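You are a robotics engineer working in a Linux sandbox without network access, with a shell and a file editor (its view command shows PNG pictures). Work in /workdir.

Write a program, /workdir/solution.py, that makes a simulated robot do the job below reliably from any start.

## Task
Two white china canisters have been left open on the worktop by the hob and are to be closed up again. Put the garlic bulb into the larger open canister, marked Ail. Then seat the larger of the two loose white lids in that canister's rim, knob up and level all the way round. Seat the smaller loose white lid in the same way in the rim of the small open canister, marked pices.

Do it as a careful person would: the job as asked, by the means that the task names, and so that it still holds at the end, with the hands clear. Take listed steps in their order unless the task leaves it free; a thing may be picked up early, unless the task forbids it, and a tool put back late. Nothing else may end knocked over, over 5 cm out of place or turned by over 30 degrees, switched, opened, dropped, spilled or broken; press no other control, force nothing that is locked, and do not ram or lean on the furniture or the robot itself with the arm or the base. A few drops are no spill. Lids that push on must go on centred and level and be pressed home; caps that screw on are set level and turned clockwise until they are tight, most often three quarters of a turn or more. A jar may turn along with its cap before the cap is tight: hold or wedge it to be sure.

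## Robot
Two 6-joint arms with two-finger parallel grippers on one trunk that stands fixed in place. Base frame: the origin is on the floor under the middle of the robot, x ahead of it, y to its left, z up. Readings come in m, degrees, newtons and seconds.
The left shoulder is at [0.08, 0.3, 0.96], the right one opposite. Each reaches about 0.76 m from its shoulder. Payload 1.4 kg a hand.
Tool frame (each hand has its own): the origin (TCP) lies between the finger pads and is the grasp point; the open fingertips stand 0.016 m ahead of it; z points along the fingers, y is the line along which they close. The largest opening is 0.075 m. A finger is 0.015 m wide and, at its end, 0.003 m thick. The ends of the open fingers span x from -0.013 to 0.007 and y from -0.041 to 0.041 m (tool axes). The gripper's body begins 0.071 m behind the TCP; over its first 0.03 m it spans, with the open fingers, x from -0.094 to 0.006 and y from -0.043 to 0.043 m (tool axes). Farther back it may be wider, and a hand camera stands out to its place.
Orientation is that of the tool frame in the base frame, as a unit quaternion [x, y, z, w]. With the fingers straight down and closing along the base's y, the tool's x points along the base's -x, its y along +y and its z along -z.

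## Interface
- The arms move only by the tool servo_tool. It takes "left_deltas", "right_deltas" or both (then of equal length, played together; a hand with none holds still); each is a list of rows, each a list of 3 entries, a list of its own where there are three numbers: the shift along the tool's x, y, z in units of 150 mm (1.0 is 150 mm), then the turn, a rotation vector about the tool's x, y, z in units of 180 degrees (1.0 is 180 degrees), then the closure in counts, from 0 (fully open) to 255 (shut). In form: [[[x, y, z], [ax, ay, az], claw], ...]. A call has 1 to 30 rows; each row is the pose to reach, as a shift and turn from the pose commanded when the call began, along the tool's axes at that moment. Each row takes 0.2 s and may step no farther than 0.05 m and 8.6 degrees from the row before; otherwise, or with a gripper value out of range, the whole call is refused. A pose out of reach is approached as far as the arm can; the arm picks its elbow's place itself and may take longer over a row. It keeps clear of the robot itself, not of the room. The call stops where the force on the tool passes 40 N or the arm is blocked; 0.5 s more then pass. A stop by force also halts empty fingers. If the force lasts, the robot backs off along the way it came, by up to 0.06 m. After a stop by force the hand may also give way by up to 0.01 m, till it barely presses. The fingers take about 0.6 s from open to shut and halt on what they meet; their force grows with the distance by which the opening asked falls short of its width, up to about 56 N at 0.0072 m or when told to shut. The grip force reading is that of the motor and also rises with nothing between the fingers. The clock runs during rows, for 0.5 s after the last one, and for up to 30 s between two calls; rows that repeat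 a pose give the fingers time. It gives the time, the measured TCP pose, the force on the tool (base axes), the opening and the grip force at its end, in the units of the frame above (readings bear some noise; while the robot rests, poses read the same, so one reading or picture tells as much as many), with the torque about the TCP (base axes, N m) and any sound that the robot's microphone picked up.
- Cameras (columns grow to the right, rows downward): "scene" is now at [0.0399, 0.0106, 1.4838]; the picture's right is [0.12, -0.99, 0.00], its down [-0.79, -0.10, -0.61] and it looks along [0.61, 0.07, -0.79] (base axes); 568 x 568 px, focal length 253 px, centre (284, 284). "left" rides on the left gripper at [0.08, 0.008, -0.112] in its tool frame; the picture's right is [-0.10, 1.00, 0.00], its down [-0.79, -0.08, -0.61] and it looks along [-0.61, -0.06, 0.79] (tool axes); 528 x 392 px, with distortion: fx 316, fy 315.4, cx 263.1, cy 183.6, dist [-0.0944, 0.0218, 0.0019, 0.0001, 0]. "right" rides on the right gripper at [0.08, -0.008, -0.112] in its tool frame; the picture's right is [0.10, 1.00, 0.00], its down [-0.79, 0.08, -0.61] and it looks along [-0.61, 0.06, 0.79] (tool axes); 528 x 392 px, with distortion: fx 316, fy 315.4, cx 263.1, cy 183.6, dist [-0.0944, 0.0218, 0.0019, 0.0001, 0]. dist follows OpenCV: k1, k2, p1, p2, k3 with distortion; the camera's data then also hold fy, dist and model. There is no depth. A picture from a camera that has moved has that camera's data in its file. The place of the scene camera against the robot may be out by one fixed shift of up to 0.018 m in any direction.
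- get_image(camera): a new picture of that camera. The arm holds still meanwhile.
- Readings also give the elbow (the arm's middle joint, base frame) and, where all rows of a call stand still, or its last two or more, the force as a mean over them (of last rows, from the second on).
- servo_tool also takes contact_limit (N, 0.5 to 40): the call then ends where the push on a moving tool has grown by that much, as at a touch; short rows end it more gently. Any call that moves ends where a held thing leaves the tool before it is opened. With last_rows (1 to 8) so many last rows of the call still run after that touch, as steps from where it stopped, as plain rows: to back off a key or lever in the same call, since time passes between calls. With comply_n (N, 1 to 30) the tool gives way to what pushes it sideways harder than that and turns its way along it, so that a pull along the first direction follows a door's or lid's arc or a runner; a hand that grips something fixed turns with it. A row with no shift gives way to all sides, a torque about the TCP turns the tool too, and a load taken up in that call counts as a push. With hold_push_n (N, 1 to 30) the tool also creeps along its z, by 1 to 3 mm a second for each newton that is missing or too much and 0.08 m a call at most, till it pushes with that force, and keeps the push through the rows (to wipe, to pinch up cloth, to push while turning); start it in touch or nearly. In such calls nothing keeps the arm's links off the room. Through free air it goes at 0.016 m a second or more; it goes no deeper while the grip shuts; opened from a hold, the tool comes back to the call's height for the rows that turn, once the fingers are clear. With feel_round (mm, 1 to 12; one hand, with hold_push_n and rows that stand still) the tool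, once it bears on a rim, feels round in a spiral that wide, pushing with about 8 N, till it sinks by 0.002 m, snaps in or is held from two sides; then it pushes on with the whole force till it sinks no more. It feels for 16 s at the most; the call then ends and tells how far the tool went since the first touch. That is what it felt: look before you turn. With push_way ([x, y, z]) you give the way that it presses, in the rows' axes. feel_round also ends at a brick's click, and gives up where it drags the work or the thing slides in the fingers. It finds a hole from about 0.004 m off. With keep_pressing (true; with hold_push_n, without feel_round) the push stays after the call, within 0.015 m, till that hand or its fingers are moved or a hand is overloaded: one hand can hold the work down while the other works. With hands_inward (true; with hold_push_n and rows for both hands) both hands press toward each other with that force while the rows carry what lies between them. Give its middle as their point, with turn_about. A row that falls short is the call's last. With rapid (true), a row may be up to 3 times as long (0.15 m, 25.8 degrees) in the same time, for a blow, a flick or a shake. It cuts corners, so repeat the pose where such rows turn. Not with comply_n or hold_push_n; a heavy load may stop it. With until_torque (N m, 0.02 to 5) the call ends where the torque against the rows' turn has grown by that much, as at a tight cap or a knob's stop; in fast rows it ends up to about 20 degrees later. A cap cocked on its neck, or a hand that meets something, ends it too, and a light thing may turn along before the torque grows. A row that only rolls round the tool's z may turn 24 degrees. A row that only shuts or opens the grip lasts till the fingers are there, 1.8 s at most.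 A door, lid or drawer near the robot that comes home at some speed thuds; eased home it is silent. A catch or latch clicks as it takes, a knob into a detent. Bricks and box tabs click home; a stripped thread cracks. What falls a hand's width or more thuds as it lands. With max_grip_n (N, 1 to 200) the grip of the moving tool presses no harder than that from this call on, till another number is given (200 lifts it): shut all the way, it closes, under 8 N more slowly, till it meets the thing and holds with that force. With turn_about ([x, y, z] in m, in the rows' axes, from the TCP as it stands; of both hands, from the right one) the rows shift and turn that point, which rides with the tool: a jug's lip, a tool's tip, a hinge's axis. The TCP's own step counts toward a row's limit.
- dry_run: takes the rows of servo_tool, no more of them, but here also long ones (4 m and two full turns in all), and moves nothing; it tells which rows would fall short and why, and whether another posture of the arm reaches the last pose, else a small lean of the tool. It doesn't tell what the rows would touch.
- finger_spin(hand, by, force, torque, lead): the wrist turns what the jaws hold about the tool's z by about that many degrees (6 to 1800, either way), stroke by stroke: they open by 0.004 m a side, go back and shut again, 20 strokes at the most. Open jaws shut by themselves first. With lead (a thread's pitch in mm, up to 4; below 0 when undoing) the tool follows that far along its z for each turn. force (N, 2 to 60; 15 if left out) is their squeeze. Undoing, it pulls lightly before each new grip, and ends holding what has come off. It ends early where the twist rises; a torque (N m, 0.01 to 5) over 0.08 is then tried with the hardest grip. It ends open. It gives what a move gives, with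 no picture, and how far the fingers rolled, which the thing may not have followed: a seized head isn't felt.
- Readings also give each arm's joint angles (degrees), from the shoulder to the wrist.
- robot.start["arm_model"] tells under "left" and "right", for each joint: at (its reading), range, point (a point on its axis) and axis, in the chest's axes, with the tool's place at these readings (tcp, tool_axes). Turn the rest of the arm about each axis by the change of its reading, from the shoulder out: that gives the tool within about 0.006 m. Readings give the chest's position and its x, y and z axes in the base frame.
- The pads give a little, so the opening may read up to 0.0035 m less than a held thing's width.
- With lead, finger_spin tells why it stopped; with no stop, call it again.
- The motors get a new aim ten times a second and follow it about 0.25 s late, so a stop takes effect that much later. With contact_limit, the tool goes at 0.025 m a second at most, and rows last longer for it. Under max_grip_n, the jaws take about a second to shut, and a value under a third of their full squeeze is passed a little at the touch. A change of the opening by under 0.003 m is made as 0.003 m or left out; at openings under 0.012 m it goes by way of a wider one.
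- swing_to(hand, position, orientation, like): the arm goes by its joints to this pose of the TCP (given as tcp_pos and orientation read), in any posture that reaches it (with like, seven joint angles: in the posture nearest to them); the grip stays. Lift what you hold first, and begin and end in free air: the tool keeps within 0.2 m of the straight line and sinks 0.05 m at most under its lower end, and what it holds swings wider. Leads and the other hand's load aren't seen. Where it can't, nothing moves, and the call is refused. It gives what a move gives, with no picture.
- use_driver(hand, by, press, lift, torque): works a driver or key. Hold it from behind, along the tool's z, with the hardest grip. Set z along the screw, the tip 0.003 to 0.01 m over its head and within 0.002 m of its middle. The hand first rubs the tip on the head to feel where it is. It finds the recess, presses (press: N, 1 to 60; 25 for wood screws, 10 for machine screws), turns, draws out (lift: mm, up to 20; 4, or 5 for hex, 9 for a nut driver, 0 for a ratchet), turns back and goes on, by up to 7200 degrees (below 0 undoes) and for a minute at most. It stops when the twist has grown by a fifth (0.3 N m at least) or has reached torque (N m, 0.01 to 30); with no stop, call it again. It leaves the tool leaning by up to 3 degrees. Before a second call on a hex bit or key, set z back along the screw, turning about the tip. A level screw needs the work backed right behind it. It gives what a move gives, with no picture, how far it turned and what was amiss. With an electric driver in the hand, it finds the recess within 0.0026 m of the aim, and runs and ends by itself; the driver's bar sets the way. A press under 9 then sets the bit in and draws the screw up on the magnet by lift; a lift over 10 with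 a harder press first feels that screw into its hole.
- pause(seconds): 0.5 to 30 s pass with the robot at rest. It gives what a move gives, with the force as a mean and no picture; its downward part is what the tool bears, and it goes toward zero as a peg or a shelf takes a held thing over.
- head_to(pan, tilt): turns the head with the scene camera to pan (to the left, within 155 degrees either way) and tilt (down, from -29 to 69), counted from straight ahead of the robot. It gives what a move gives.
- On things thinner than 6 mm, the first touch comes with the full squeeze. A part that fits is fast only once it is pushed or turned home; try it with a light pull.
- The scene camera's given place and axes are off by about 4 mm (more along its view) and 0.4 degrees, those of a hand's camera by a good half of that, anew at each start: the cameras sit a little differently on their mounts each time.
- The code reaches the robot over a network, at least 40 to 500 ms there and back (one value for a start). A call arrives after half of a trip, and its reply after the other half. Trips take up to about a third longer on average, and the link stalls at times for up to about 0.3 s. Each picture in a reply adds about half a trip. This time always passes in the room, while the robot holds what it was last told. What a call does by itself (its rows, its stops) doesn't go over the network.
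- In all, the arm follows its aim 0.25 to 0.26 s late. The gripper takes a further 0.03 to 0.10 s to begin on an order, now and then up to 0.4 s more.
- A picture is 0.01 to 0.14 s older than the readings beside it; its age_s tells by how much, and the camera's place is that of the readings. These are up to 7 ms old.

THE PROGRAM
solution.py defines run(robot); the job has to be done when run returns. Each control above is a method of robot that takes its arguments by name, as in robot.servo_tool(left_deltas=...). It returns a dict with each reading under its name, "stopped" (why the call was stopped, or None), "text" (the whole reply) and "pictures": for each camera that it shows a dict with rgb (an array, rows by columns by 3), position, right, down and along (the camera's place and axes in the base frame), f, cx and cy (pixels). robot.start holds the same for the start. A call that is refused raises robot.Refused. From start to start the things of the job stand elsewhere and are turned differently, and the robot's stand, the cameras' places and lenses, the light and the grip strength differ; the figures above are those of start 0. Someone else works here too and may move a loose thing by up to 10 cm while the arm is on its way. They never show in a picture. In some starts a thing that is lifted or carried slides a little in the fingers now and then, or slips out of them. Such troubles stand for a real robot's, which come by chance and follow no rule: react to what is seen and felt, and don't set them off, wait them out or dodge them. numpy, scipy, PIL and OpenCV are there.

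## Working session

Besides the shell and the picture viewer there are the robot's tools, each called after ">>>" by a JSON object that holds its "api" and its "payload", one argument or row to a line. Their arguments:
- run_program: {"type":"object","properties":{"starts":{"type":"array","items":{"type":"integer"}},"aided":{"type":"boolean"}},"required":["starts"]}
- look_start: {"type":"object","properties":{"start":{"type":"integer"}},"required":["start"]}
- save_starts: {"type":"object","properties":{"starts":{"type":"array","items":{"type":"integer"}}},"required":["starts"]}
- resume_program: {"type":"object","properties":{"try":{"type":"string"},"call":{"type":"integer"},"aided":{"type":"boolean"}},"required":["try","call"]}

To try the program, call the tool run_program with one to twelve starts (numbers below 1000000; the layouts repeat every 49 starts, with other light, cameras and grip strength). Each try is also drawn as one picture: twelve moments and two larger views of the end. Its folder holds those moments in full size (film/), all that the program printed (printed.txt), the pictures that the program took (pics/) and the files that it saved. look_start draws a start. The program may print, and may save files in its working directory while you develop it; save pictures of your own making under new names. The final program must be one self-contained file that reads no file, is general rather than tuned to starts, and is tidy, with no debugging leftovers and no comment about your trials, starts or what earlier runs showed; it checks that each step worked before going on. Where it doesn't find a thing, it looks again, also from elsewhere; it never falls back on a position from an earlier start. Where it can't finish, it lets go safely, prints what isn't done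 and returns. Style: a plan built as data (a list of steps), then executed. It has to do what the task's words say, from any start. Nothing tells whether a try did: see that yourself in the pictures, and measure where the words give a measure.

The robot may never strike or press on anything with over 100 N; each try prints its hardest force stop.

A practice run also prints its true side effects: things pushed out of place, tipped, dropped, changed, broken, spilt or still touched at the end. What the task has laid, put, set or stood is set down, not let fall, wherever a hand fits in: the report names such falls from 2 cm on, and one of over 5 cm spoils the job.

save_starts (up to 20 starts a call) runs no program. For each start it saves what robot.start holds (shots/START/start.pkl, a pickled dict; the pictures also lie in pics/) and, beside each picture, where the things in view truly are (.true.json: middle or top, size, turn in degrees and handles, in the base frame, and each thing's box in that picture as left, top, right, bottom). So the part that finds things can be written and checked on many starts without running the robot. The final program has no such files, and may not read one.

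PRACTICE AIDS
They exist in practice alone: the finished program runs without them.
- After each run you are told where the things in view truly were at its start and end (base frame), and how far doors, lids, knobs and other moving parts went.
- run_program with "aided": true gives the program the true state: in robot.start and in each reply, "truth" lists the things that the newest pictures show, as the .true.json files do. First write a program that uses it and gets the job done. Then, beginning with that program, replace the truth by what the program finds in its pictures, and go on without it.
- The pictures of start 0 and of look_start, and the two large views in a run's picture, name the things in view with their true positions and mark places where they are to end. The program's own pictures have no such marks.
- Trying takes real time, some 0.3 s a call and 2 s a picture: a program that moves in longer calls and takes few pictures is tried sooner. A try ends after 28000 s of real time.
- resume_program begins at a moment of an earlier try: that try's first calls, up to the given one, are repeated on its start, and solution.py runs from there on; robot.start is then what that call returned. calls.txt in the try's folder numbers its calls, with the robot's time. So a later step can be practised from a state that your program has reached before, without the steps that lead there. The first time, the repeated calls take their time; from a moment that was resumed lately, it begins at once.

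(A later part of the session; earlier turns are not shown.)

View /workdir/runs/004_start40/pics/000_scene.png

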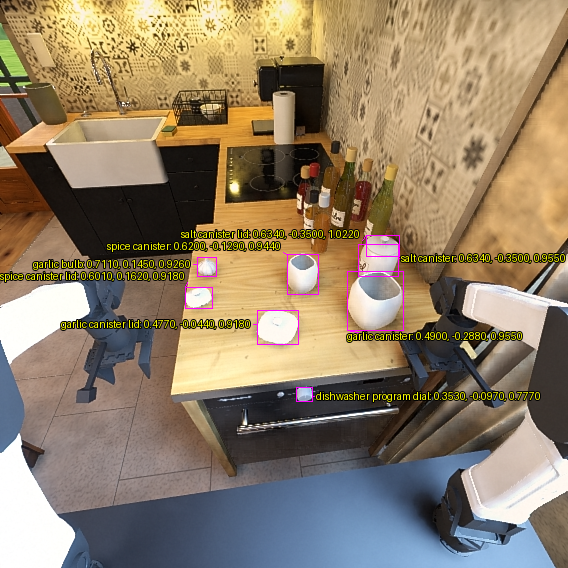

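View /tmp/m2.png

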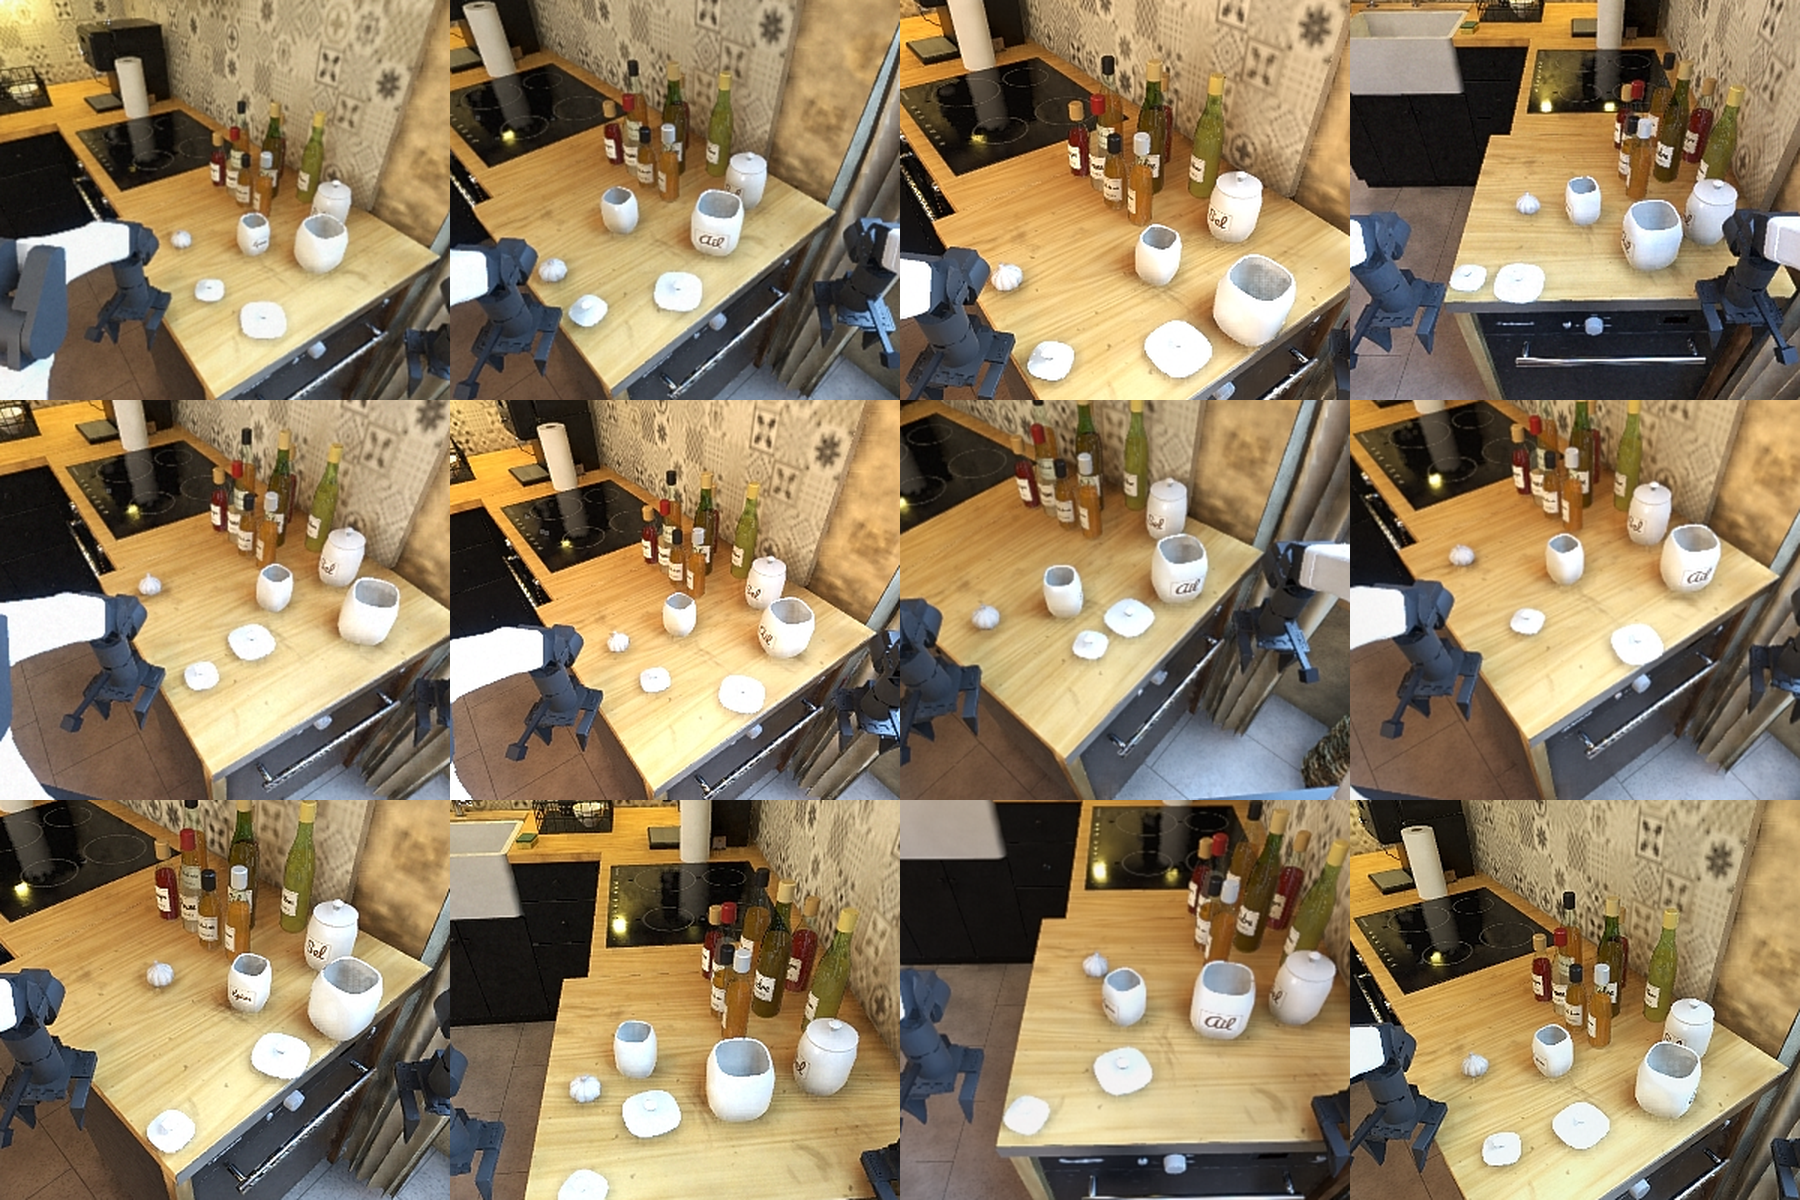

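```bash
mkdir -p /workdir/dev; cd /workdir; cat > /tmp/kin0.py <<'E'
import json,pickle,numpy as np
from scipy.spatial.transform import Rotation as Ro
np.set_printoptions(precision=4,suppress=True,linewidth=160)
def zero(m):
    # bring the model to all-zero readings
    P=np.array(m['point']);A=np.array(m['axis'],float);t=np.array(m['tcp']);R=np.array(m['tool_axes']).T
    for j in range(7):
        if j==2: continue
        r=Ro.from_rotvec(A[j]/np.linalg.norm(A[j])*np.radians(-m['at'][j])).as_matrix()
        for k in range(j+1,7):
            P[k]=P[j]+r@(P[k]-P[j]);A[k]=r@A[k]
        t=P[j]+r@(t-P[j]);R=r@R
    return P,A,t,R
for s in (0,40,5):
  d=pickle.load(open(f'shots/{s}/start.pkl','rb'))
  for h in('left','right'):
    P,A,t,R=zero(d['arm_model'][h]);print(s,h);print(np.c_[P,A] if s==0 else P[-1]);print(t,R.ravel())
for s in range(49):
    T={x['name']:x for x in json.load(open(f'shots/{s}/pics/000_scene.true.json'))['things']}
    o=f'{s:2d} '
    for n in ['garlic bulb','garlic canister','garlic canister lid','spice canister','spice canister lid']:
        c=T[n]['centre'];o+=' | %.3f %.3f'%(np.hypot(c[0]-.06,c[1]-.3)-.02,np.hypot(c[0]-.06,c[1]+.3)-.02)
    dd=T.get('dishwasher program dial')
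    if dd: o+='  yaw %.0f'%np.degrees(np.arctan2(dd['axis'][1],dd['axis'][0]))
    print(o)
E
python3 /tmp/kin0.py
```

```text
0 left
[[ 0.06    0.3    -0.0409  0.      0.     -1.    ]
 [ 0.08    0.3     0.     -0.      1.      0.    ]
 [ 0.08    0.3     0.      0.      0.      0.    ]
 [ 0.08    0.3     0.264  -0.      1.      0.    ]
 [ 0.0199  0.3     0.509  -0.      1.     -0.    ]
 [-0.0195  0.3     0.583  -1.     -0.      0.0001]
 [ 0.02    0.2647  0.583   0.      1.     -0.    ]]
[0.064  0.1337 0.583 ] [ 1.      0.     -0.     -0.      0.     -1.     -0.0001  1.      0.    ]
0 right
[[ 0.06   -0.3    -0.0409  0.      0.      1.    ]
 [ 0.08   -0.3     0.     -0.      1.      0.    ]
 [ 0.08   -0.3     0.      0.      0.      0.    ]
 [ 0.08   -0.3     0.264  -0.      1.     -0.    ]
 [ 0.02   -0.3     0.5089 -0.      1.      0.    ]
 [-0.0196 -0.3     0.5829  1.      0.      0.0001]
 [ 0.0199 -0.2647  0.583  -0.0001  1.     -0.0001]]
[ 0.064  -0.1337  0.5829] [ 1.     -0.     -0.0001  0.0001 -0.0001  1.      0.     -1.     -0.0001]
40 left
[0.0201 0.2647 0.583 ]
[0.064  0.1337 0.583 ] [ 1.      0.0002 -0.0001 -0.0001 -0.0001 -1.     -0.0002  1.     -0.0001]
40 right
[ 0.0198 -0.2647  0.5829]
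[ 0.0639 -0.1337  0.5829] [ 1.     -0.0001  0.0001 -0.0001 -0.      1.     -0.0001 -1.     -0.    ]
5 left
[0.02   0.2647 0.5829]
[0.064  0.1338 0.5829] [ 1.     -0.0001  0.     -0.     -0.0001 -1.      0.0001  1.     -0.0001]
5 right
[ 0.02   -0.2646  0.5829]
[ 0.0639 -0.1336  0.5829] [ 1.      0.      0.0001 -0.      0.0001  1.      0.     -1.      0.0001]
 0  | 0.507 0.728 | 0.664 0.522 | 0.465 0.466 | 0.594 0.705 | 0.297 0.507  yaw 45
 1  | 0.600 0.892 | 0.684 0.682 | 0.595 0.524 | 0.482 0.699 | 0.311 0.476  yaw 45
 2  | 0.550 0.799 | 0.590 0.486 | 0.445 0.475 | 0.468 0.614 | 0.321 0.495  yaw 45
 3  | 0.499 0.834 | 0.629 0.614 | 0.467 0.603 | 0.540 0.753 | 0.400 0.731  yaw 45
 4  | 0.567 0.795 | 0.691 0.598 | 0.509 0.511 | 0.596 0.671 | 0.393 0.684  yaw 45
 5  | 0.614 0.740 | 0.887 0.702 | 0.603 0.549 | 0.666 0.670 | 0.462 0.601  yaw 45
 6  | 0.557 0.790 | 0.756 0.593 | 0.613 0.592 | 0.647 0.705 | 0.485 0.496  yaw 45
 7  | 0.427 0.614 | 0.706 0.602 | 0.539 0.496 | 0.661 0.732 | 0.371 0.494  yaw 45
 8  | 0.695 0.848 | 0.748 0.586 | 0.601 0.512 | 0.712 0.725 | 0.575 0.648  yaw 45
 9  | 0.448 0.606 | 0.746 0.559 | 0.599 0.549 | 0.605 0.658 | 0.335 0.504  yaw 45
10  | 0.603 0.781 | 0.699 0.611 | 0.555 0.503 | 0.568 0.655 | 0.461 0.488  yaw 45
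11  | 0.517 0.810 | 0.665 0.706 | 0.467 0.556 | 0.547 0.744 | 0.431 0.708  yaw 45
12  | 0.433 0.766 | 0.567 0.566 | 0.414 0.528 | 0.489 0.718 | 0.301 0.526  yaw 45
13  | 0.558 0.823 | 0.718 0.581 | 0.541 0.498 | 0.577 0.678 | 0.439 0.611  yaw 45
14  | 0.602 0.795 | 0.648 0.531 | 0.465 0.497 | 0.641 0.700 | 0.480 0.632  yaw 45
15  | 0.626 0.701 | 0.611 0.450 | 0.542 0.549 | 0.651 0.630 | 0.364 0.545  yaw 0
16  | 0.411 0.658 | 0.738 0.568 | 0.551 0.481 | 0.577 0.621 | 0.466 0.616  yaw 45
17  | 0.515 0.742 | 0.736 0.616 | 0.560 0.476 | 0.628 0.707 | 0.495 0.619  yaw 45
18  | 0.416 0.661 | 0.589 0.562 | 0.440 0.500 | 0.543 0.683 | 0.340 0.526  yaw 45
19  | 0.659 0.810 | 0.795 0.692 | 0.584 0.474 | 0.674 0.667 | 0.538 0.584  yaw 45
20  | 0.612 0.864 | 0.674 0.692 | 0.495 0.492 | 0.548 0.694 | 0.408 0.543  yaw 45
21  | 0.639 0.843 | 0.669 0.663 | 0.493 0.515 | 0.558 0.652 | 0.402 0.598  yaw 45
22  | 0.587 0.902 | 0.688 0.523 | 0.489 0.473 | 0.537 0.677 | 0.338 0.490  yaw 45
23  | 0.567 0.840 | 0.710 0.622 | 0.572 0.604 | 0.598 0.738 | 0.405 0.529  yaw 45
24  | 0.630 0.856 | 0.740 0.677 | 0.490 0.528 | 0.688 0.765 | 0.492 0.662  yaw 45
25  | 0.434 0.732 | 0.658 0.613 | 0.483 0.514 | 0.613 0.766 | 0.356 0.599  yaw 45
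26  | 0.462 0.761 | 0.610 0.481 | 0.476 0.465 | 0.594 0.637 | 0.330 0.568  yaw 45
27  | 0.704 0.787 | 0.696 0.542 | 0.483 0.596 | 0.729 0.707 | 0.467 0.678  yaw 0
28  | 0.588 0.889 | 0.723 0.590 | 0.510 0.604 | 0.657 0.713 | 0.371 0.581  yaw 45
29  | 0.496 0.739 | 0.718 0.588 | 0.523 0.460 | 0.615 0.719 | 0.428 0.592  yaw 45
30  | 0.473 0.732 | 0.702 0.560 | 0.561 0.521 | 0.542 0.639 | 0.459 0.515  yaw 45
31  | 0.634 0.933 | 0.775 0.665 | 0.539 0.495 | 0.634 0.752 | 0.462 0.662  yaw 45
32  | 0.664 0.805 | 0.726 0.567 | 0.579 0.511 | 0.673 0.668 | 0.350 0.498  yaw 45
33  | 0.533 0.650 | 0.641 0.483 | 0.529 0.531 | 0.629 0.650 | 0.353 0.501  yaw 0
34  | 0.719 0.764 | 0.711 0.530 | 0.494 0.490 | 0.623 0.616 | 0.337 0.541  yaw 0
35  | 0.531 0.826 | 0.624 0.567 | 0.465 0.569 | 0.585 0.743 | 0.352 0.618  yaw 45
36  | 0.650 0.873 | 0.743 0.588 | 0.588 0.550 | 0.623 0.726 | 0.439 0.471  yaw 45
37  | 0.590 0.826 | 0.653 0.519 | 0.497 0.464 | 0.507 0.605 | 0.363 0.518  yaw 45
38  | 0.406 0.707 | 0.607 0.521 | 0.456 0.478 | 0.524 0.681 | 0.357 0.479  yaw 45
39  | 0.663 0.835 | 0.746 0.712 | 0.558 0.505 | 0.652 0.744 | 0.510 0.636  yaw 45
40  | 0.649 0.769 | 0.708 0.410 | 0.521 0.469 | 0.685 0.566 | 0.538 0.691  yaw 0
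41  | 0.509 0.787 | 0.659 0.576 | 0.425 0.550 | 0.563 0.735 | 0.350 0.604  yaw 45
42  | 0.523 0.804 | 0.742 0.690 | 0.442 0.480 | 0.582 0.671 | 0.468 0.634  yaw 45
43  | 0.429 0.659 | 0.676 0.532 | 0.488 0.519 | 0.625 0.722 | 0.378 0.539  yaw 45
44  | 0.505 0.739 | 0.746 0.626 | 0.489 0.564 | 0.619 0.763 | 0.302 0.488  yaw 45
45  | 0.463 0.764 | 0.630 0.481 | 0.503 0.474 | 0.577 0.703 | 0.400 0.519  yaw 45
46  | 0.740 0.804 | 0.692 0.509 | 0.550 0.535 | 0.706 0.688 | 0.598 0.781  yaw 0
47  | 0.450 0.752 | 0.647 0.542 | 0.492 0.464 | 0.588 0.717 | 0.299 0.468  yaw 45
48  | 0.488 0.727 | 0.702 0.629 | 0.519 0.486 | 0.586 0.668 | 0.414 0.530  yaw 45
```

```bash
cd /workdir/dev; cat > kin.py <<'E'
import math
import numpy as np
from scipy.spatial.transform import Rotation

SIDE = {"left": 1.0, "right": -1.0}
UPPER, FORE, FORE_BEND = 0.264, math.hypot(0.06, 0.245), math.atan2(0.06, 0.245)
WRIST_LINK, TOOL_X, TOOL_Z = 0.074, 0.044, 0.1663


def rot(axis, deg):
    v = np.zeros(3)
    v["xyz".index(axis)] = math.radians(deg)
    return Rotation.from_rotvec(v).as_matrix()


def tool_rot(heading, tilt, roll=0.0):
    """Fingers lean from straight down by tilt toward heading; roll is about the fingers."""
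    return rot("z", heading) @ rot("y", 180.0 - tilt) @ rot("z", roll)


def solve_arm(hand, p, R):
    """Joint angles (degrees), joint places and the spare reach (m) for a tool pose."""
    wrist = p - TOOL_X * R[:, 0] - TOOL_Z * R[:, 2]
    foot = np.array([0.06, 0.3 * SIDE[hand], 0.96])
    a = math.atan2(wrist[1] - foot[1], wrist[0] - foot[0])
    out = np.array([math.cos(a), math.sin(a), 0.0])
    across = np.array([-out[1], out[0], 0.0])
    lateral = float(R[:, 2] @ across)
    link = R[:, 2] - lateral * across
    link /= np.linalg.norm(link) + 1e-12
    shoulder = foot + 0.02 * out
    j4 = wrist - WRIST_LINK * link
    r, z = (j4 - shoulder) @ out, j4[2] - shoulder[2]
    d = math.hypot(r, z)
    spare = UPPER + FORE - d
    bend = math.acos(np.clip((d * d - UPPER ** 2 - FORE ** 2) / (2 * UPPER * FORE), -1, 1))
    q2 = math.atan2(r, z) - math.atan2(FORE * math.sin(bend), UPPER + FORE * math.cos(bend))
    q3 = bend + FORE_BEND
    pitch = math.atan2(link @ out, link[2]) % (2 * math.pi)
    normal = np.cross(across, link)
    roll = math.atan2(R[:, 0] @ np.cross(R[:, 2], normal), R[:, 0] @ normal)
    q = np.degrees([a, q2, q3, pitch - q2 - q3, math.asin(np.clip(lateral, -1, 1)), roll])
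    elbow = shoulder + UPPER * (math.sin(q2) * out + math.cos(q2) * np.array([0, 0, 1.0]))
    return q, (shoulder, elbow, j4, wrist), spare
E
cat > explib.py <<'E'
import pickle, time
LOG=[]
class Rig:
    def __init__(s,robot):
        s.r=robot; s.last=robot.start; s.claw={'left':0,'right':0}
        s.note('start',robot.start)
    def note(s,tag,rep,**k):
        LOG.append(dict(tag=tag,rep=rep,**k))
        if 'left_tcp_pos' in rep: s.last=rep
    def pose(s,h):
        return np.array(s.last[h+'_tcp_pos']),Rotation.from_quat(s.last[h+'_orientation']).as_matrix()
    def go(s,h,p,R=None,claw=None,step=0.03,turn=7,hold=1,tag='go',**kw):
        p0,R0=s.pose(h)
        if R is None: R=R0
        if claw is not None: s.claw[h]=claw
        d=R0.T@(np.array(p)-p0); w=Rotation.from_matrix(R0.T@R).as_rotvec(degrees=True)
        n=max(1,int(math.ceil(max(np.linalg.norm(d)/step,np.linalg.norm(w)/turn))))
        n=min(n,30-hold)
        rows=[[list(d*min(1,(i+1)/n)/0.15),list(w*min(1,(i+1)/n)/180),s.claw[h]] for i in range(n+hold)]
        rep=s.r.servo_tool(**{h+'_deltas':rows},**kw)
        s.note(tag,rep,hand=h,goal=(np.array(p),R))
        p1,R1=s.pose(h)
        print(tag,h,'t %.1f'%rep['time'],'err mm',np.round((p1-p)*1000,1),'deg',np.round(Rotation.from_matrix(R1@R.T).as_rotvec(degrees=True),1),'F',rep[h+'_force'],'open',rep[h+'_opening'],rep[h+'_grip_force'],rep['stopped'],list(rep.get('pictures',{})))
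        return rep
    def grip(s,h,claw,n=4,**kw):
        s.claw[h]=claw
        rep=s.r.servo_tool(**{h+'_deltas':[[[0,0,0],[0,0,0],claw]]*n},**kw)
        s.note('grip',rep,hand=h); print('grip',rep[h+'_opening'],rep[h+'_grip_force'],rep['stopped'])
        return rep
    def pic(s,cam,tag='pic'):
        rep=s.r.get_image(camera=cam); s.note(tag,rep,cam=cam,state=s.last); return rep
    def save(s):
        pickle.dump(LOG,open('log.pkl','wb'))
def truth(rep):
    t=rep['truth']
    if isinstance(t,dict): t=t.get('things',t)
    return {x['name']:x for x in t}
def heading_to(h,p): return math.degrees(math.atan2(p[1]-0.3*SIDE[h],p[0]-0.06))
CAM=np.array([0.08,0,-0.112]);LOOK=np.array([-0.61,0,0.79])
def view_pose(target,heading,tilt,dist):
    R=tool_rot(heading,tilt)
    return np.array(target)-R@(LOOK*dist+CAM),R
E
cat > e1.py <<'E'
def run(robot):
    g=Rig(robot)
    try:
        print(type(robot.start['truth']), str(robot.start['truth'])[:300])
        T=truth(robot.start)
        for h in ('left','right'):
            p,R=g.pose(h); rep=g.go(h,[p[0]-0.05,p[1],1.08])
        print(rep['text'])
        h='right'
        L=np.array(T['garlic canister lid']['centre']);C=np.array(T['garlic canister']['centre'])
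        for tgt,tilt,dist in [(L,-10,0.24),(L,10,0.24),(C+[0,0,0.04],0,0.24),(C+[0,0,0.04],25,0.26)]:
            p,R=view_pose(tgt,heading_to(h,tgt),tilt,dist)
            print(p,solve_arm(h,p,R)[::2])
            g.go(h,p,R); rep=g.pic(h)
        print(rep['text'],list(rep))
        K=L.copy();K[2]=0.929
        R=tool_rot(heading_to(h,L),45)
        g.go(h,K-0.06*R[:,2]+[0,0,0.08],R);g.pic(h)
        g.go(h,K-0.06*R[:,2],R);g.pic(h)
        g.go(h,K-0.03*R[:,2],R);g.pic(h)
        h='left'
        S=np.array(T['garlic bulb']['centre'])
        for tgt,tilt,dist in [(S,10,0.24),(K,20,0.3)]:
            p,R=view_pose(tgt,heading_to(h,tgt),tilt,dist)
            print(p,solve_arm(h,p,R)[::2])
            g.go(h,p,R); rep=g.pic(h)
        g.pic('scene')
    finally: g.save()
E
cat kin.py explib.py e1.py > ../solution.py
python3 - <<'E'
import sys,pickle; sys.path.insert(0,'/workdir/dev')
from kin import *
for s in (0,40):
    d=pickle.load(open(f'/workdir/shots/{s}/start.pkl','rb'))
    for h in SIDE:
        print(solve_arm(h,np.array(d[h+'_tcp_pos']),Rotation.from_quat(d[h+'_orientation']).as_matrix())[0].round(1),d[h+'_joint angles'])
E
```

```text
[  0.2   7.9 118.3  53.4   0.5   0.2] [-0.2, 7.9, 0.0, 118.3, 53.4, 90.4, -0.2]
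[-0.3 26.9 93.2 59.7  0.5 -0.4] [-0.3, 26.9, 0.0, 93.2, 59.6, 89.5, -0.4]
[ 0.3 26.7 92.8 60.9 -0.1  0.3] [-0.3, 26.6, 0.0, 92.9, 60.8, 89.9, -0.3]
[-15.5   7.3 119.   53.4  -0.5 -15.4] [-15.5, 7.3, 0.0, 119.0, 53.3, 90.5, -15.4]
```

>>> {"api": "run_program", "payload": {
  "starts": [0],
  "aided": true
}}

```text
start 0: the program ran to its end; ended at 24 s after 21 calls; force stops 0; side effects: none; picture: runs/005_start0/film.png
truly, at the start (base frame, m): garlic bulb middle [0.583, 0.235, 0.926], turned -77.0 degrees; garlic canister middle [0.579, -0.145, 0.955], turned -61.0 degrees; garlic canister lid middle [0.442, 0.001, 0.918], turned -134.0 degrees; spice canister lid middle [0.338, 0.148, 0.918], turned 153.0 degrees; spice canister middle [0.648, 0.124, 0.944], turned 166.0 degrees; dishwasher program dial middle [0.459, -0.102, 0.777], turned to 0.0 degrees (shut 0.0, open 240.0); dishwasher power button middle [0.423, -0.053, 0.771], slid to -0.0 (shut 0.0, open 0.002); salt canister middle [0.778, -0.141, 0.955], turned -135.0 degrees; salt canister lid middle [0.778, -0.141, 1.022], turned -135.0 degrees
truly, at the end (base frame, m): garlic bulb middle [0.583, 0.235, 0.926], turned -77.0 degrees; garlic canister middle [0.579, -0.145, 0.955], turned -61.0 degrees; garlic canister lid middle [0.494, -0.061, 0.918], turned -132.0 degrees; spice canister lid middle [0.338, 0.148, 0.918], turned 153.0 degrees; spice canister middle [0.648, 0.124, 0.944], turned 166.0 degrees; dishwasher program dial middle [0.459, -0.102, 0.777], turned to 0.0 degrees (shut 0.0, open 240.0); bottle of apple juice middle [0.776, 0.052, 1.0], turned -164.0 degrees; salt canister middle [0.778, -0.141, 0.955], turned -135.0 degrees; salt canister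 lid middle [0.778, -0.141, 1.022], turned -135.0 degrees; bottle of walnut oil middle [0.82, 0.113, 0.985], turned -110.0 degrees
truly, parts that move: dishwasher program dial turns from 0 (shut) to 240 (open) degrees: 0 at the start, 0 to 0 on the way, 0 at the end; dishwasher power button slides from 0 (shut) to 2 (open) mm: -0 at the start, -0 to -0 on the way, -0 at the end; dishwasher start button slides from 0 (shut) to 2 (open) mm: -0 at the start, -0 to -0 on the way, -0 at the end
 [-0.4, 17.7, 0.0, 75.0, 85.6, 89.5, -0.3]
right_elbow: [0.16, -0.3011, 1.212]
right hand out of reach, approached as far as the arm can: row 6 (row 6: joint 4 at its end (1 is at the shoulder); short by 0.03 m and 0.0 degrees)
right joints allow a turn about the tool's z of: [120.0, -120.0]
chest position: [0.0001, -0.0001, 0.96]
chest axes: [[1.0, 0.0, 0.0], [0.0, 1.0, 0.0], [0.0, 0.0, 1.0]]
head pan, tilt: [7.1, 52.4]
[ 0.40122188 -0.03113145  1.00595132] (array([ 3.82366294e+01,  6.11676054e+01,  1.37607851e+01,  1.15071610e+02,
       -3.25167047e-16, -3.61634043e-15]), -0.05392207258669157)
go right t 4.7 err mm [ -30.3 -252.7   12.4] deg [  4.7 -11.1 -35.6] F [1.9, 0.0, -0.2] open 0.0749 0.0 None []
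[ 0.38005354 -0.04781122  0.98289084] (array([ 3.82366294e+01,  3.21959599e+01,  6.15706514e+01,  7.62333887e+01,
        3.79320571e-15, -1.88732636e-14]), 0.044259486763788325)
go right t 7.6 err mm [-10.9  -0.7   1.5] deg [-0.   1.7 -0.2] F [-5.8, -5.2, -3.4] open 0.0749 0.1 None []
[ 0.51537677 -0.16400116  1.0726    ] (array([ 1.66283211e+01,  5.47450905e+01,  1.37607851e+01,  1.11494124e+02,
        2.46022068e-31, -1.00132912e-15]), -0.09514383414791694)
go right t 9.0 err mm [-103.5   98.1  -71. ] deg [ 5.4 -9.  17.1] F [-9.1, -3.9, -7.4] open 0.0749 0.0 None []
[ 0.47292135 -0.17668052  1.04643135] (array([ 1.66283211e+01,  2.49119311e+01,  5.95471911e+01,  7.05408778e+01,
        1.45087475e-15, -4.20872335e-16]), 0.04064141293794182)
go right t 11.3 err mm [-8.2 -6.  -5.3] deg [-2.3  3.6  0.3] F [-5.5, -2.4, -4.2] open 0.0749 0.0 None []
taken ['stopped', 'text', 'taken', 'truth', 'pictures']
go right t 13.7 err mm [3.4 0.7 2.7] deg [-0.2  0.1 -0.6] F [2.2, 1.7, 2.5] open 0.0749 0.0 None []
go right t 15.6 err mm [-0.1 -0.2  4.6] deg [ 0.5 -0.7 -0.4] F [-0.6, -0.1, 0.6] open 0.0749 0.0 None []
go right t 17.2 err mm [-3.2 -3.1 -1.4] deg [-0.3  0.1  0.1] F [-5.0, -3.6, -1.0] open 0.0749 0.1 None []
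[0.50473579 0.24472691 0.99089084] (array([-7.08456276e+00,  4.88747781e+01,  3.11466202e+01,  8.99786017e+01,
       -1.39535759e-16,  9.18607648e-16]), 0.005927171580268564)
go left t 20.3 err mm [8.1 0.7 6.5] deg [-0.5 -3.9  0.5] F [-13.9, 3.2, -7.0] open 0.0749 0.0 None []
[0.33211695 0.08700794 1.0112335 ] (array([-3.80510866e+01,  7.46770472e+00,  8.93870424e+01,  6.31452529e+01,
       -3.39730542e-15,  8.54367983e-15]), 0.10833915539398481)
go left t 23.4 err mm [-8.1  1.   6.1] deg [ 0.7  3.8 -0.5] F [4.1, -1.7, 1.5] open 0.0749 0.1 None []
```

```bash
cd /workdir/runs/005_start0; ls . pics film; head -c 2500 printed.txt; cat calls.txt | cut -c1-200; cat > /workdir/dev/mont.py <<'E'
import sys
from PIL import Image, ImageDraw
def mont(files,out,cols=3,scale=1.0):
    ims=[Image.open(f).convert('RGB') if isinstance(f,str) else Image.fromarray(f) for f in files]
    w=int(max(i.width for i in ims)*scale);h=int(max(i.height for i in ims)*scale)
    W=Image.new('RGB',(cols*w,((len(ims)+cols-1)//cols)*h))
    for k,i in enumerate(ims):
        i=i.resize((int(i.width*scale),int(i.height*scale)),Image.LANCZOS)
        ImageDraw.Draw(i).text((3,3),files[k].split('/')[-1] if isinstance(files[k],str) else str(k),fill=(255,0,0))
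        W.paste(i,((k%cols)*w,(k//cols)*h))
    W.save(out)
if __name__=='__main__': mont(sys.argv[4:],sys.argv[1],int(sys.argv[2]),float(sys.argv[3]))
E
python3 /workdir/dev/mont.py /tmp/a.png 3 1 $(ls pics/*.png | grep -v 000_ | grep -v scene)
```

```text
.:
calls.txt
film
film.png
log.pkl
pics
printed.txt
solution.py

film:
00_0s.png
01_0s.png
02_8s.png
03_8s.png
04_14s.png
05_14s.png
06_20s.png
07_20s.png
08_24s.png
09_24s.png
10_24s.png
11_24s.png

pics:
000_left.json
000_left.png
000_right.json
000_right.png
000_scene.json
000_scene.png
004_right.json
004_right.png
007_right.json
007_right.png
009_right.json
009_right.png
011_right.json
011_right.png
014_right.json
014_right.png
016_right.json
016_right.png
018_right.json
018_right.png
021_left.json
021_left.png
023_left.json
023_left.png
024_scene.json
024_scene.png
<class 'list'> [{'name': 'garlic bulb', 'centre': [0.583, 0.235, 0.926], 'size': [0.056, 0.056, 0.051], 'yaw': -77.0, 'tilt': 0, 'foot_top_z': [0.9, 0.951]}, {'name': 'garlic canister', 'centre': [0.579, -0.145, 0.955], 'size': [0.11, 0.11, 0.11], 'yaw': -61.0, 'tilt': 0, 'foot_top_z': [0.9, 1.01]}, {'name': 'garl
go left t 1.9 err mm [ 11.3   0.3 -48.7] deg [-0.   0.8  0. ] F [0.0, 0.6, -2.8] open 0.0749 0.1 None []
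go right t 3.8 err mm [ 22.3  -0.2 -61.5] deg [ 0.  -1.5 -0.1] F [-1.8, 0.0, -3.7] open 0.0749 0.1 None []
time: 3.8
left_tcp_pos: [0.2687, 0.3026, 1.0314]
left_orientation: [0.0, 1.0, 0.004, -0.003]
left_force: [-0.7, 0.1, -1.8]
left_torque: [-0.01, -0.06, 0.03]
left_opening: 0.0749
left_grip_force: 0.0
left_joint angles: [-0.3, -3.0, 0.0, 95.8, 87.5, 90.5, -0.3]
left_elbow: [0.0662, 0.3002, 1.2239]
right_tcp_pos: [0.3709, -0.3009, 1.0185]
right_orientation: [0.001, 1.0, 0.004, 0.015]
right_force: [-1.8, 0.0, -3.7]
right_torque: [0.02, -0.27, -0.02]
right_opening: 0.0749
right_grip_force: 0.1
right_joint angles: [-0.4, 17.7, 0.0, 75.0, 85.6, 89.5, -0.3]
right_elbow: [0.16, -0.3011, 1.212]
right hand out of reach, approached as far as the arm can: row 6 (row 6: joint 4 at its end (1 is at the shoulder); short by 0.03 m and 0.0 degrees)
right joints allow a turn about the tool's z of: [120.0, -120.0]
chest position: [0.0001, -0.0001, 0.96]
chest axes: [[1.0, 0.0, 0.0], [0.0, 1.0, 0.0], [0.0, 0.0, 1.0]]
head pan, tilt: [7.1, 52.4]
[ 0.40122188 -0.03113145  1.00595132] (array([ 3.82366294e+01,  6.11676054e+01,  1.37607851e+01,  1.15071610e+02,
       -3.25167047e-16, -3.61634043e-15]), -0.05392207258669157)
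go right t 4.7 err mm [ -30.3 -252.7   12.4] deg [  4.7 -11.1 -35.6] F [1.9, 0.0, -0.2] open 0.0749 0.0 None []
[ 0.38005354 -0.04781122  0.98289084] (array([ 3.82366294e+01,  3.21959599e+01,  6.15706514e+01,  7.62333887e+01,
        3.79320571e-15, -1.88732636e-14]), 0.044259486763788325)
go right t 7.6 err mm [-10.9  -0.7   1.5] deg [-0.   1.7 -0.2] F [-5.8, -5.2, -3.4] open 0.0749 0.1 None []
[ 0.51537677 -0.16400116  1.0726    ] (array([ 1.66283211e+01,  5.47450905e+01,  1.37607851e+01,  1.11494124e+02,
        2.46022068e-31, -1.00132912e-15]), -0.09514383414791694)
go right t 9.0 err mm [-103.5   98.1  -71. ] deg [ 5.4 -9.  17.1] F [-9.1, -3.9, -7.4] open 0.0749 0.0 None []
[ 0.47292135 -0.17668052  1.04643135] (array([ 1.66283211e+01,  2.49119311e+01,  5.95471911e+01,  7.05408778e+01,
        1.45087475e-15, -4.20872335e-16]), 0.04064141 1.9 s servo_tool
2 3.8 s servo_tool
3 4.7 s servo_tool
4 4.9 s get_image
5 7.6 s servo_tool
6 7.8 s get_image
7 9.0 s servo_tool
8 9.2 s get_image
9 11.3 s servo_tool
10 11.5 s get_image
11 13.7 s servo_tool
12 14.0 s get_image
13 15.6 s servo_tool
14 15.8 s get_image
15 17.2 s servo_tool
16 17.5 s get_image
17 20.3 s servo_tool
18 20.5 s get_image
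19 23.4 s servo_tool
20 23.6 s get_image
21 23.9 s get_image
```

View /tmp/a.png

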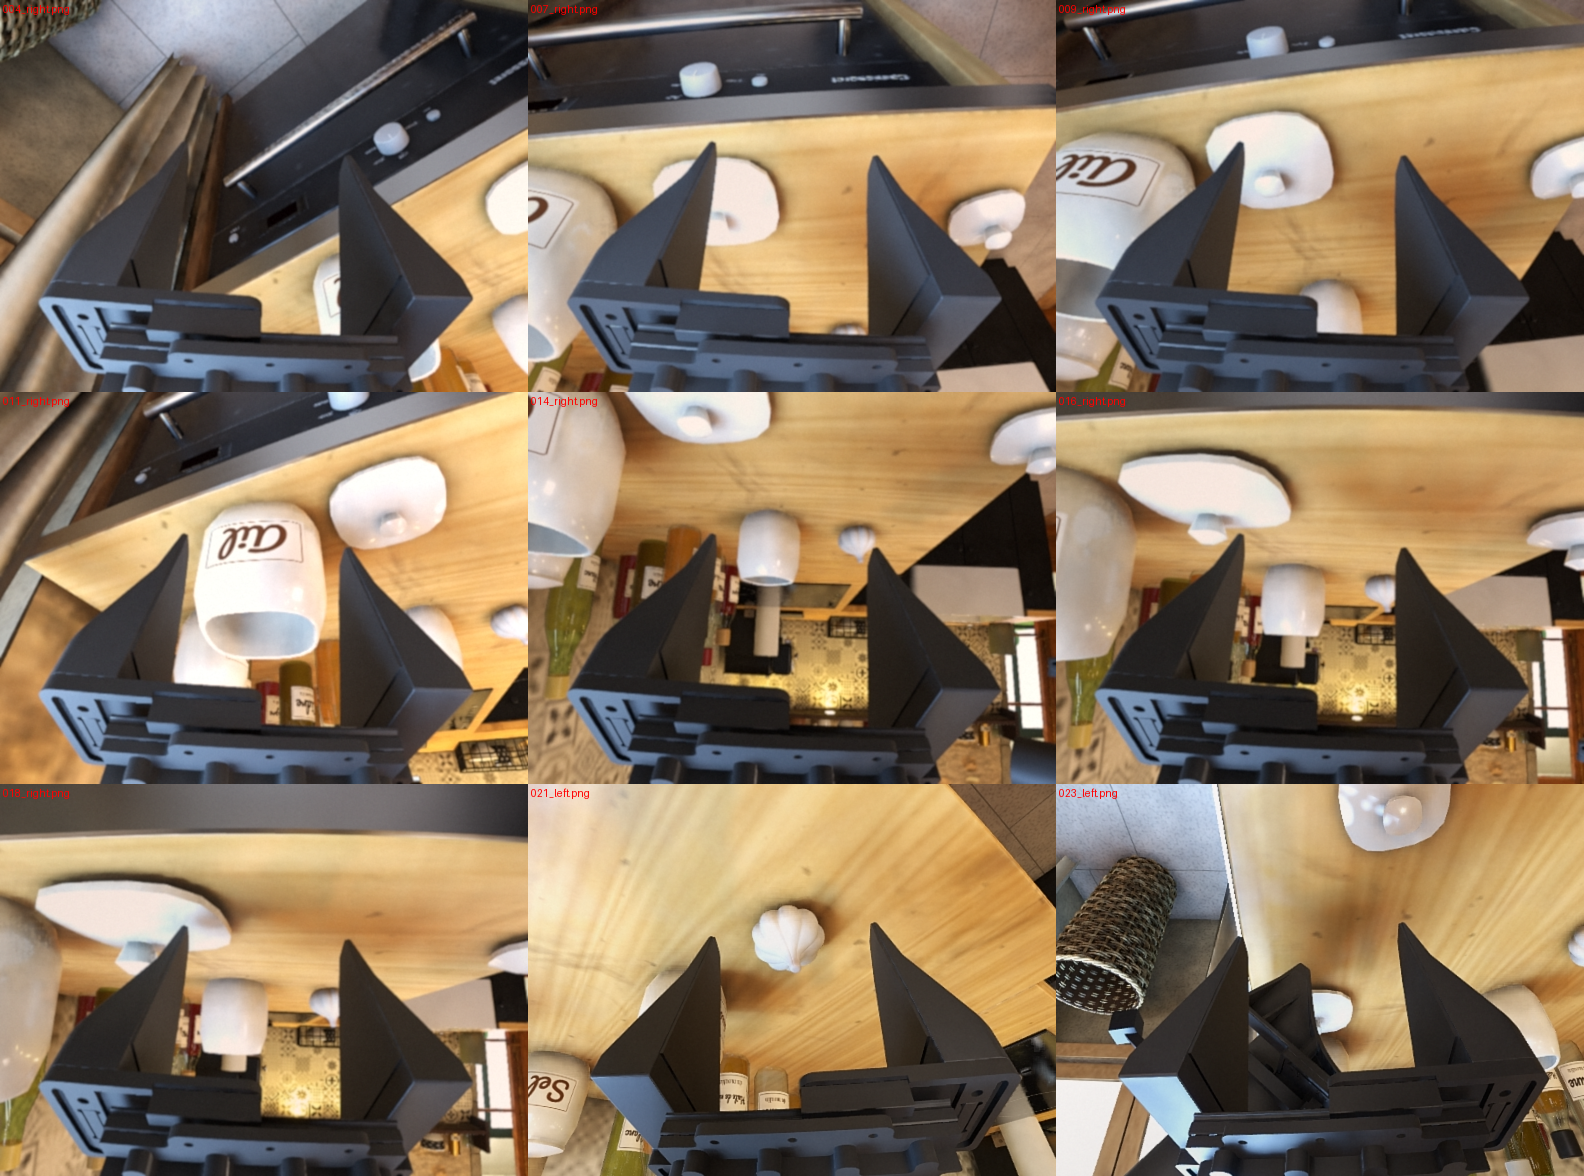

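```bash
cd /workdir/dev; cat >> kin.py <<'E'


def arm_pose(hand, q):
    """The tool pose at joint angles as solve_arm gives them."""
    a, q2, q3, q4, lateral, roll = q
    out = rot("z", a)[:, 0]
    def lean(angle):
        return math.sin(angle) * out + np.array([0, 0, math.cos(angle)])
    wrist = (np.array([0.06, 0.3 * SIDE[hand], 0.96]) + 0.02 * out + UPPER * lean(math.radians(q2))
             + FORE * lean(math.radians(q2 + q3) - FORE_BEND) + WRIST_LINK * lean(math.radians(q2 + q3 + q4)))
    R = rot("z", a) @ rot("y", q2 + q3 + q4) @ rot("x", -lateral) @ rot("z", roll)
    return wrist + TOOL_X * R[:, 0] + TOOL_Z * R[:, 2], R
E
cat >> explib.py <<'E'
def jgo(g,h,p,R,claw=None,tag='jgo',step=0.035,**kw):
    p0,R0=g.pose(h)
    if claw is not None: g.claw[h]=claw
    q0=solve_arm(h,p0,R0)[0];q1,_,sp=solve_arm(h,np.array(p),R)
    if sp<0 or abs(q1[3])>87: print('UNREACHABLE',p,q1,sp); return
    for n in range(1,29):
        P=[(p0,R0)]+[arm_pose(h,q0+(q1-q0)*(i+1)/n) for i in range(n)]
        if all(np.linalg.norm(a[0]-b[0])<step and Rotation.from_matrix(a[1].T@b[1]).magnitude()<math.radians(7.5) for a,b in zip(P,P[1:])): break
    rows=[[list(R0.T@(a-p0)/0.15),list(Rotation.from_matrix(R0.T@b).as_rotvec(degrees=True)/180),g.claw[h]] for a,b in P[1:]+P[-1:]]
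    rep=g.r.servo_tool(**{h+'_deltas':rows},**kw)
    g.note(tag,rep,hand=h,goal=(np.array(p),R))
    p1,R1=g.pose(h)
    print(tag,h,'t %.1f'%rep['time'],'err mm',np.round((p1-p)*1000,1),'deg',np.round(Rotation.from_matrix(R1@R.T).as_rotvec(degrees=True),1),'F',rep[h+'_force'],'open',rep[h+'_opening'],rep[h+'_grip_force'],rep['stopped'])
    return rep
def rise(g):
    for h in ('left','right'):
        p,R=g.pose(h); g.go(h,[p[0]-0.03,p[1],0.99],tool_rot(0,5))
        jgo(g,h,[0.36,0.36*SIDE[h],1.10],tool_rot(heading_to(h,[0.36,0.36*SIDE[h]]),35))
def look_from(h,target,cam_dir_heading,tilt,dist,up=0):
    R=tool_rot(cam_dir_heading,tilt)
    look=np.array([-math.sin(math.radians(37.7-up)),0,math.cos(math.radians(37.7-up))])
    return np.array(target)-R@(look*dist+CAM),R
E
cat > e2.py <<'E'
def run(robot):
    g=Rig(robot)
    try:
        rise(g)
        T=truth(g.pic('scene'))
        h='right'
        L=np.array(T['garlic canister lid']['centre'])
        p,R=look_from(h,L,heading_to(h,L),5,0.17,15); jgo(g,h,p,R); g.pic(h)
        T=truth(g.pic('scene'))
        L=np.array(T['garlic canister lid']['centre']);print(T['garlic canister lid'])
        for tilt in (-5,15):
            p,R=look_from(h,L,heading_to(h,L),tilt,0.17,15); jgo(g,h,p,R); g.pic(h)
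        yaw=T['garlic canister lid']['yaw'];hd=heading_to(h,L);hd=hd+(yaw-hd+45)%90-45
        K=L.copy();K[2]=0.930
        R=tool_rot(hd,45)
        jgo(g,h,K-0.04*R[:,2]+[0,0,0.02],R,claw=90);g.pic(h)
        g.go(h,K-0.03*R[:,2],R);g.pic(h)
        g.go(h,K,R);g.go(h,K,R);g.pic(h)
        g.grip(h,255,n=6,max_grip_n=20);print(truth(g.pic(h)).get('garlic canister lid'))
        g.go(h,K+[0,0,0.05],R);print(truth(g.pic(h)).get('garlic canister lid'))
        M=np.array([0.42,-0.02,1.10]);R=tool_rot(40,45)
        jgo(g,h,M,R);print(truth(g.pic(h)).get('garlic canister lid'))
        for hd,tilt,dist in [(-50,10,0.17),(-50,30,0.17),(-50,45,0.17),(-50,60,0.17),(-50,75,0.17)]:
            p,R2=look_from('left',M-[0,0,0.02],hd,tilt,dist+0.04,18); jgo(g,'left',p,R2); print(truth(g.pic('left')).get('garlic canister lid'))
        g.pic('scene')
    finally: g.save()
E
cat kin.py explib.py e2.py > ../solution.py
python3 - <<'E'
import sys,pickle; sys.path.insert(0,'/workdir/dev')
from kin import *
p=np.array([0.45,0.1,1.0]);R=tool_rot(10,40,20)
q=solve_arm('left',p,R)[0];print(q,arm_pose('left',q)[0],abs(arm_pose('left',q)[1]-R).max())
E
```

```text
[-35.58034666  18.10348372  84.10150504  47.36959928  27.32904047
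 -18.01553096] [0.45 0.1  1.  ] 5.551115123125783e-16
```

>>> {"api": "run_program", "payload": {
  "starts": [0],
  "aided": true
}}

```text
start 0: the program ran to its end; ended at 37 s after 32 calls; force stops 0; side effects: none; picture: runs/006_start0/film.png
truly, at the start (base frame, m): garlic bulb middle [0.583, 0.235, 0.926], turned -77.0 degrees; garlic canister middle [0.579, -0.145, 0.955], turned -61.0 degrees; garlic canister lid middle [0.442, 0.001, 0.918], turned -134.0 degrees; spice canister lid middle [0.338, 0.148, 0.918], turned 153.0 degrees; spice canister middle [0.648, 0.124, 0.944], turned 166.0 degrees; dishwasher program dial middle [0.459, -0.102, 0.777], turned to 0.0 degrees (shut 0.0, open 240.0); dishwasher power button middle [0.423, -0.053, 0.771], slid to -0.0 (shut 0.0, open 0.002); salt canister middle [0.778, -0.141, 0.955], turned -135.0 degrees; salt canister lid middle [0.778, -0.141, 1.022], turned -135.0 degrees
truly, at the end (base frame, m): garlic bulb middle [0.583, 0.235, 0.926], turned -77.0 degrees; garlic canister middle [0.579, -0.145, 0.955], turned -61.0 degrees; garlic canister lid middle [0.45, 0.028, 0.918], turned -158.0 degrees; spice canister lid middle [0.338, 0.148, 0.918], turned 153.0 degrees; spice canister middle [0.648, 0.124, 0.944], turned 166.0 degrees; dishwasher program dial middle [0.459, -0.102, 0.777], turned to 0.0 degrees (shut 0.0, open 240.0); bottle of apple juice middle [0.776, 0.052, 1.0], turned -164.0 degrees; salt canister lid middle [0.778, -0.141, 1.022], turned -135.0 degrees; salt canister middle [0.778, -0.141, 0.955], turned -135.0 degrees; bottle of walnut oil middle [0.82, 0.113, 0.985], turned -110.0 degrees
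truly, parts that move: dishwasher program dial turns from 0 (shut) to 240 (open) degrees: 0 at the start, 0 to 0 on the way, 0 at the end; dishwasher power button slides from 0 (shut) to 2 (open) mm: -0 at the start, -0 to -0 on the way, -0 at the end; dishwasher start button slides from 0 (shut) to 2 (open) mm: -0 at the start, -0 to -0 on the way, -0 at the end
5.5] deg [ 6.5 -8.3 -0.5] F [-5.4, -2.5, -4.9] open 0.0749 0.0 None
jgo right t 14.9 err mm [-32.6 -28.1  -3.2] deg [-7.6  9.  -0.2] F [5.6, 4.4, 2.4] open 0.049 0.0 None
go right t 16.5 err mm [ 5.8  2.  14.8] deg [ 1.3 -2.3  0.3] F [0.4, 1.3, 2.4] open 0.049 0.0 None []
go right t 18.2 err mm [ 2.9  0.4 14.3] deg [ 1.8 -2.5  0.3] F [-4.3, -4.1, 4.5] open 0.049 0.0 None []
go right t 19.3 err mm [ 6.1  4.5 13.8] deg [ 1.6 -2.1 -0.1] F [-3.9, -4.7, 5.9] open 0.049 0.1 None []
grip 0.0 8.7 None
{'name': 'garlic canister lid', 'centre': [0.456, 0.033, 0.919], 'size': [0.097, 0.092, 0.037], 'yaw': -146.0, 'tilt': 1, 'foot_top_z': [0.9, 0.938]}
go right t 26.0 err mm [-16.7  -8.5 -34.2] deg [-3.8  6.   0.3] F [-4.1, -3.0, -1.8] open 0.0 9.4 None []
{'name': 'garlic canister lid', 'centre': [0.45, 0.028, 0.918], 'size': [0.097, 0.092, 0.037], 'yaw': -158.0, 'tilt': 0, 'foot_top_z': [0.9, 0.937]}
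jgo right t 28.3 err mm [ 5.6  4.2 -7.5] deg [-0.2  1.   0.9] F [0.2, -0.2, -2.9] open 0.0 8.7 None
{'name': 'garlic canister lid', 'centre': [0.45, 0.028, 0.918], 'size': [0.097, 0.092, 0.037], 'yaw': -158.0, 'tilt': 0, 'foot_top_z': [0.9, 0.937]}
UNREACHABLE [ 0.41626341 -0.0155469   1.166006  ] [-41.78048714  45.4527723   13.76078511 110.88712425  -1.42255895
   8.09630815] -0.12569910355575764
{'name': 'garlic canister lid', 'centre': [0.45, 0.028, 0.918], 'size': [0.097, 0.092, 0.037], 'yaw': -158.0, 'tilt': 0, 'foot_top_z': [0.9, 0.937]}
UNREACHABLE [0.39758065 0.00671834 1.15883101] [-39.97896918  38.89026031  13.76078511  97.72889774  -4.99131998
   8.70055576] -0.03515840637543488
{'name': 'garlic canister lid', 'centre': [0.45, 0.028, 0.918], 'size': [0.097, 0.092, 0.037], 'yaw': -158.0, 'tilt': 0, 'foot_top_z': [0.9, 0.937]}
jgo left t 32.6 err mm [1.3 4.9 4.8] deg [ 0.  -0.8  0.6] F [-4.1, 2.9, -4.5] open 0.0749 0.1 None
{'name': 'garlic canister lid', 'centre': [0.45, 0.028, 0.918], 'size': [0.097, 0.092, 0.037], 'yaw': -158.0, 'tilt': 0, 'foot_top_z': [0.9, 0.937]}
jgo left t 34.3 err mm [ 1.9 -4.7 -1.8] deg [ 0.1  0.3 -0.4] F [2.3, -2.2, 3.1] open 0.0749 0.0 None
{'name': 'garlic canister lid', 'centre': [0.45, 0.028, 0.918], 'size': [0.097, 0.092, 0.037], 'yaw': -158.0, 'tilt': 0, 'foot_top_z': [0.9, 0.937]}
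jgo left t 36.1 err mm [-1.2 -0.2 -1.9] deg [ 0.2 -0.1 -0.1] F [2.9, -2.9, 2.3] open 0.0749 0.1 None
{'name': 'garlic canister lid', 'centre': [0.45, 0.028, 0.918], 'size': [0.097, 0.092, 0.037], 'yaw': -158.0, 'tilt': 0, 'foot_top_z': [0.9, 0.937]}
```

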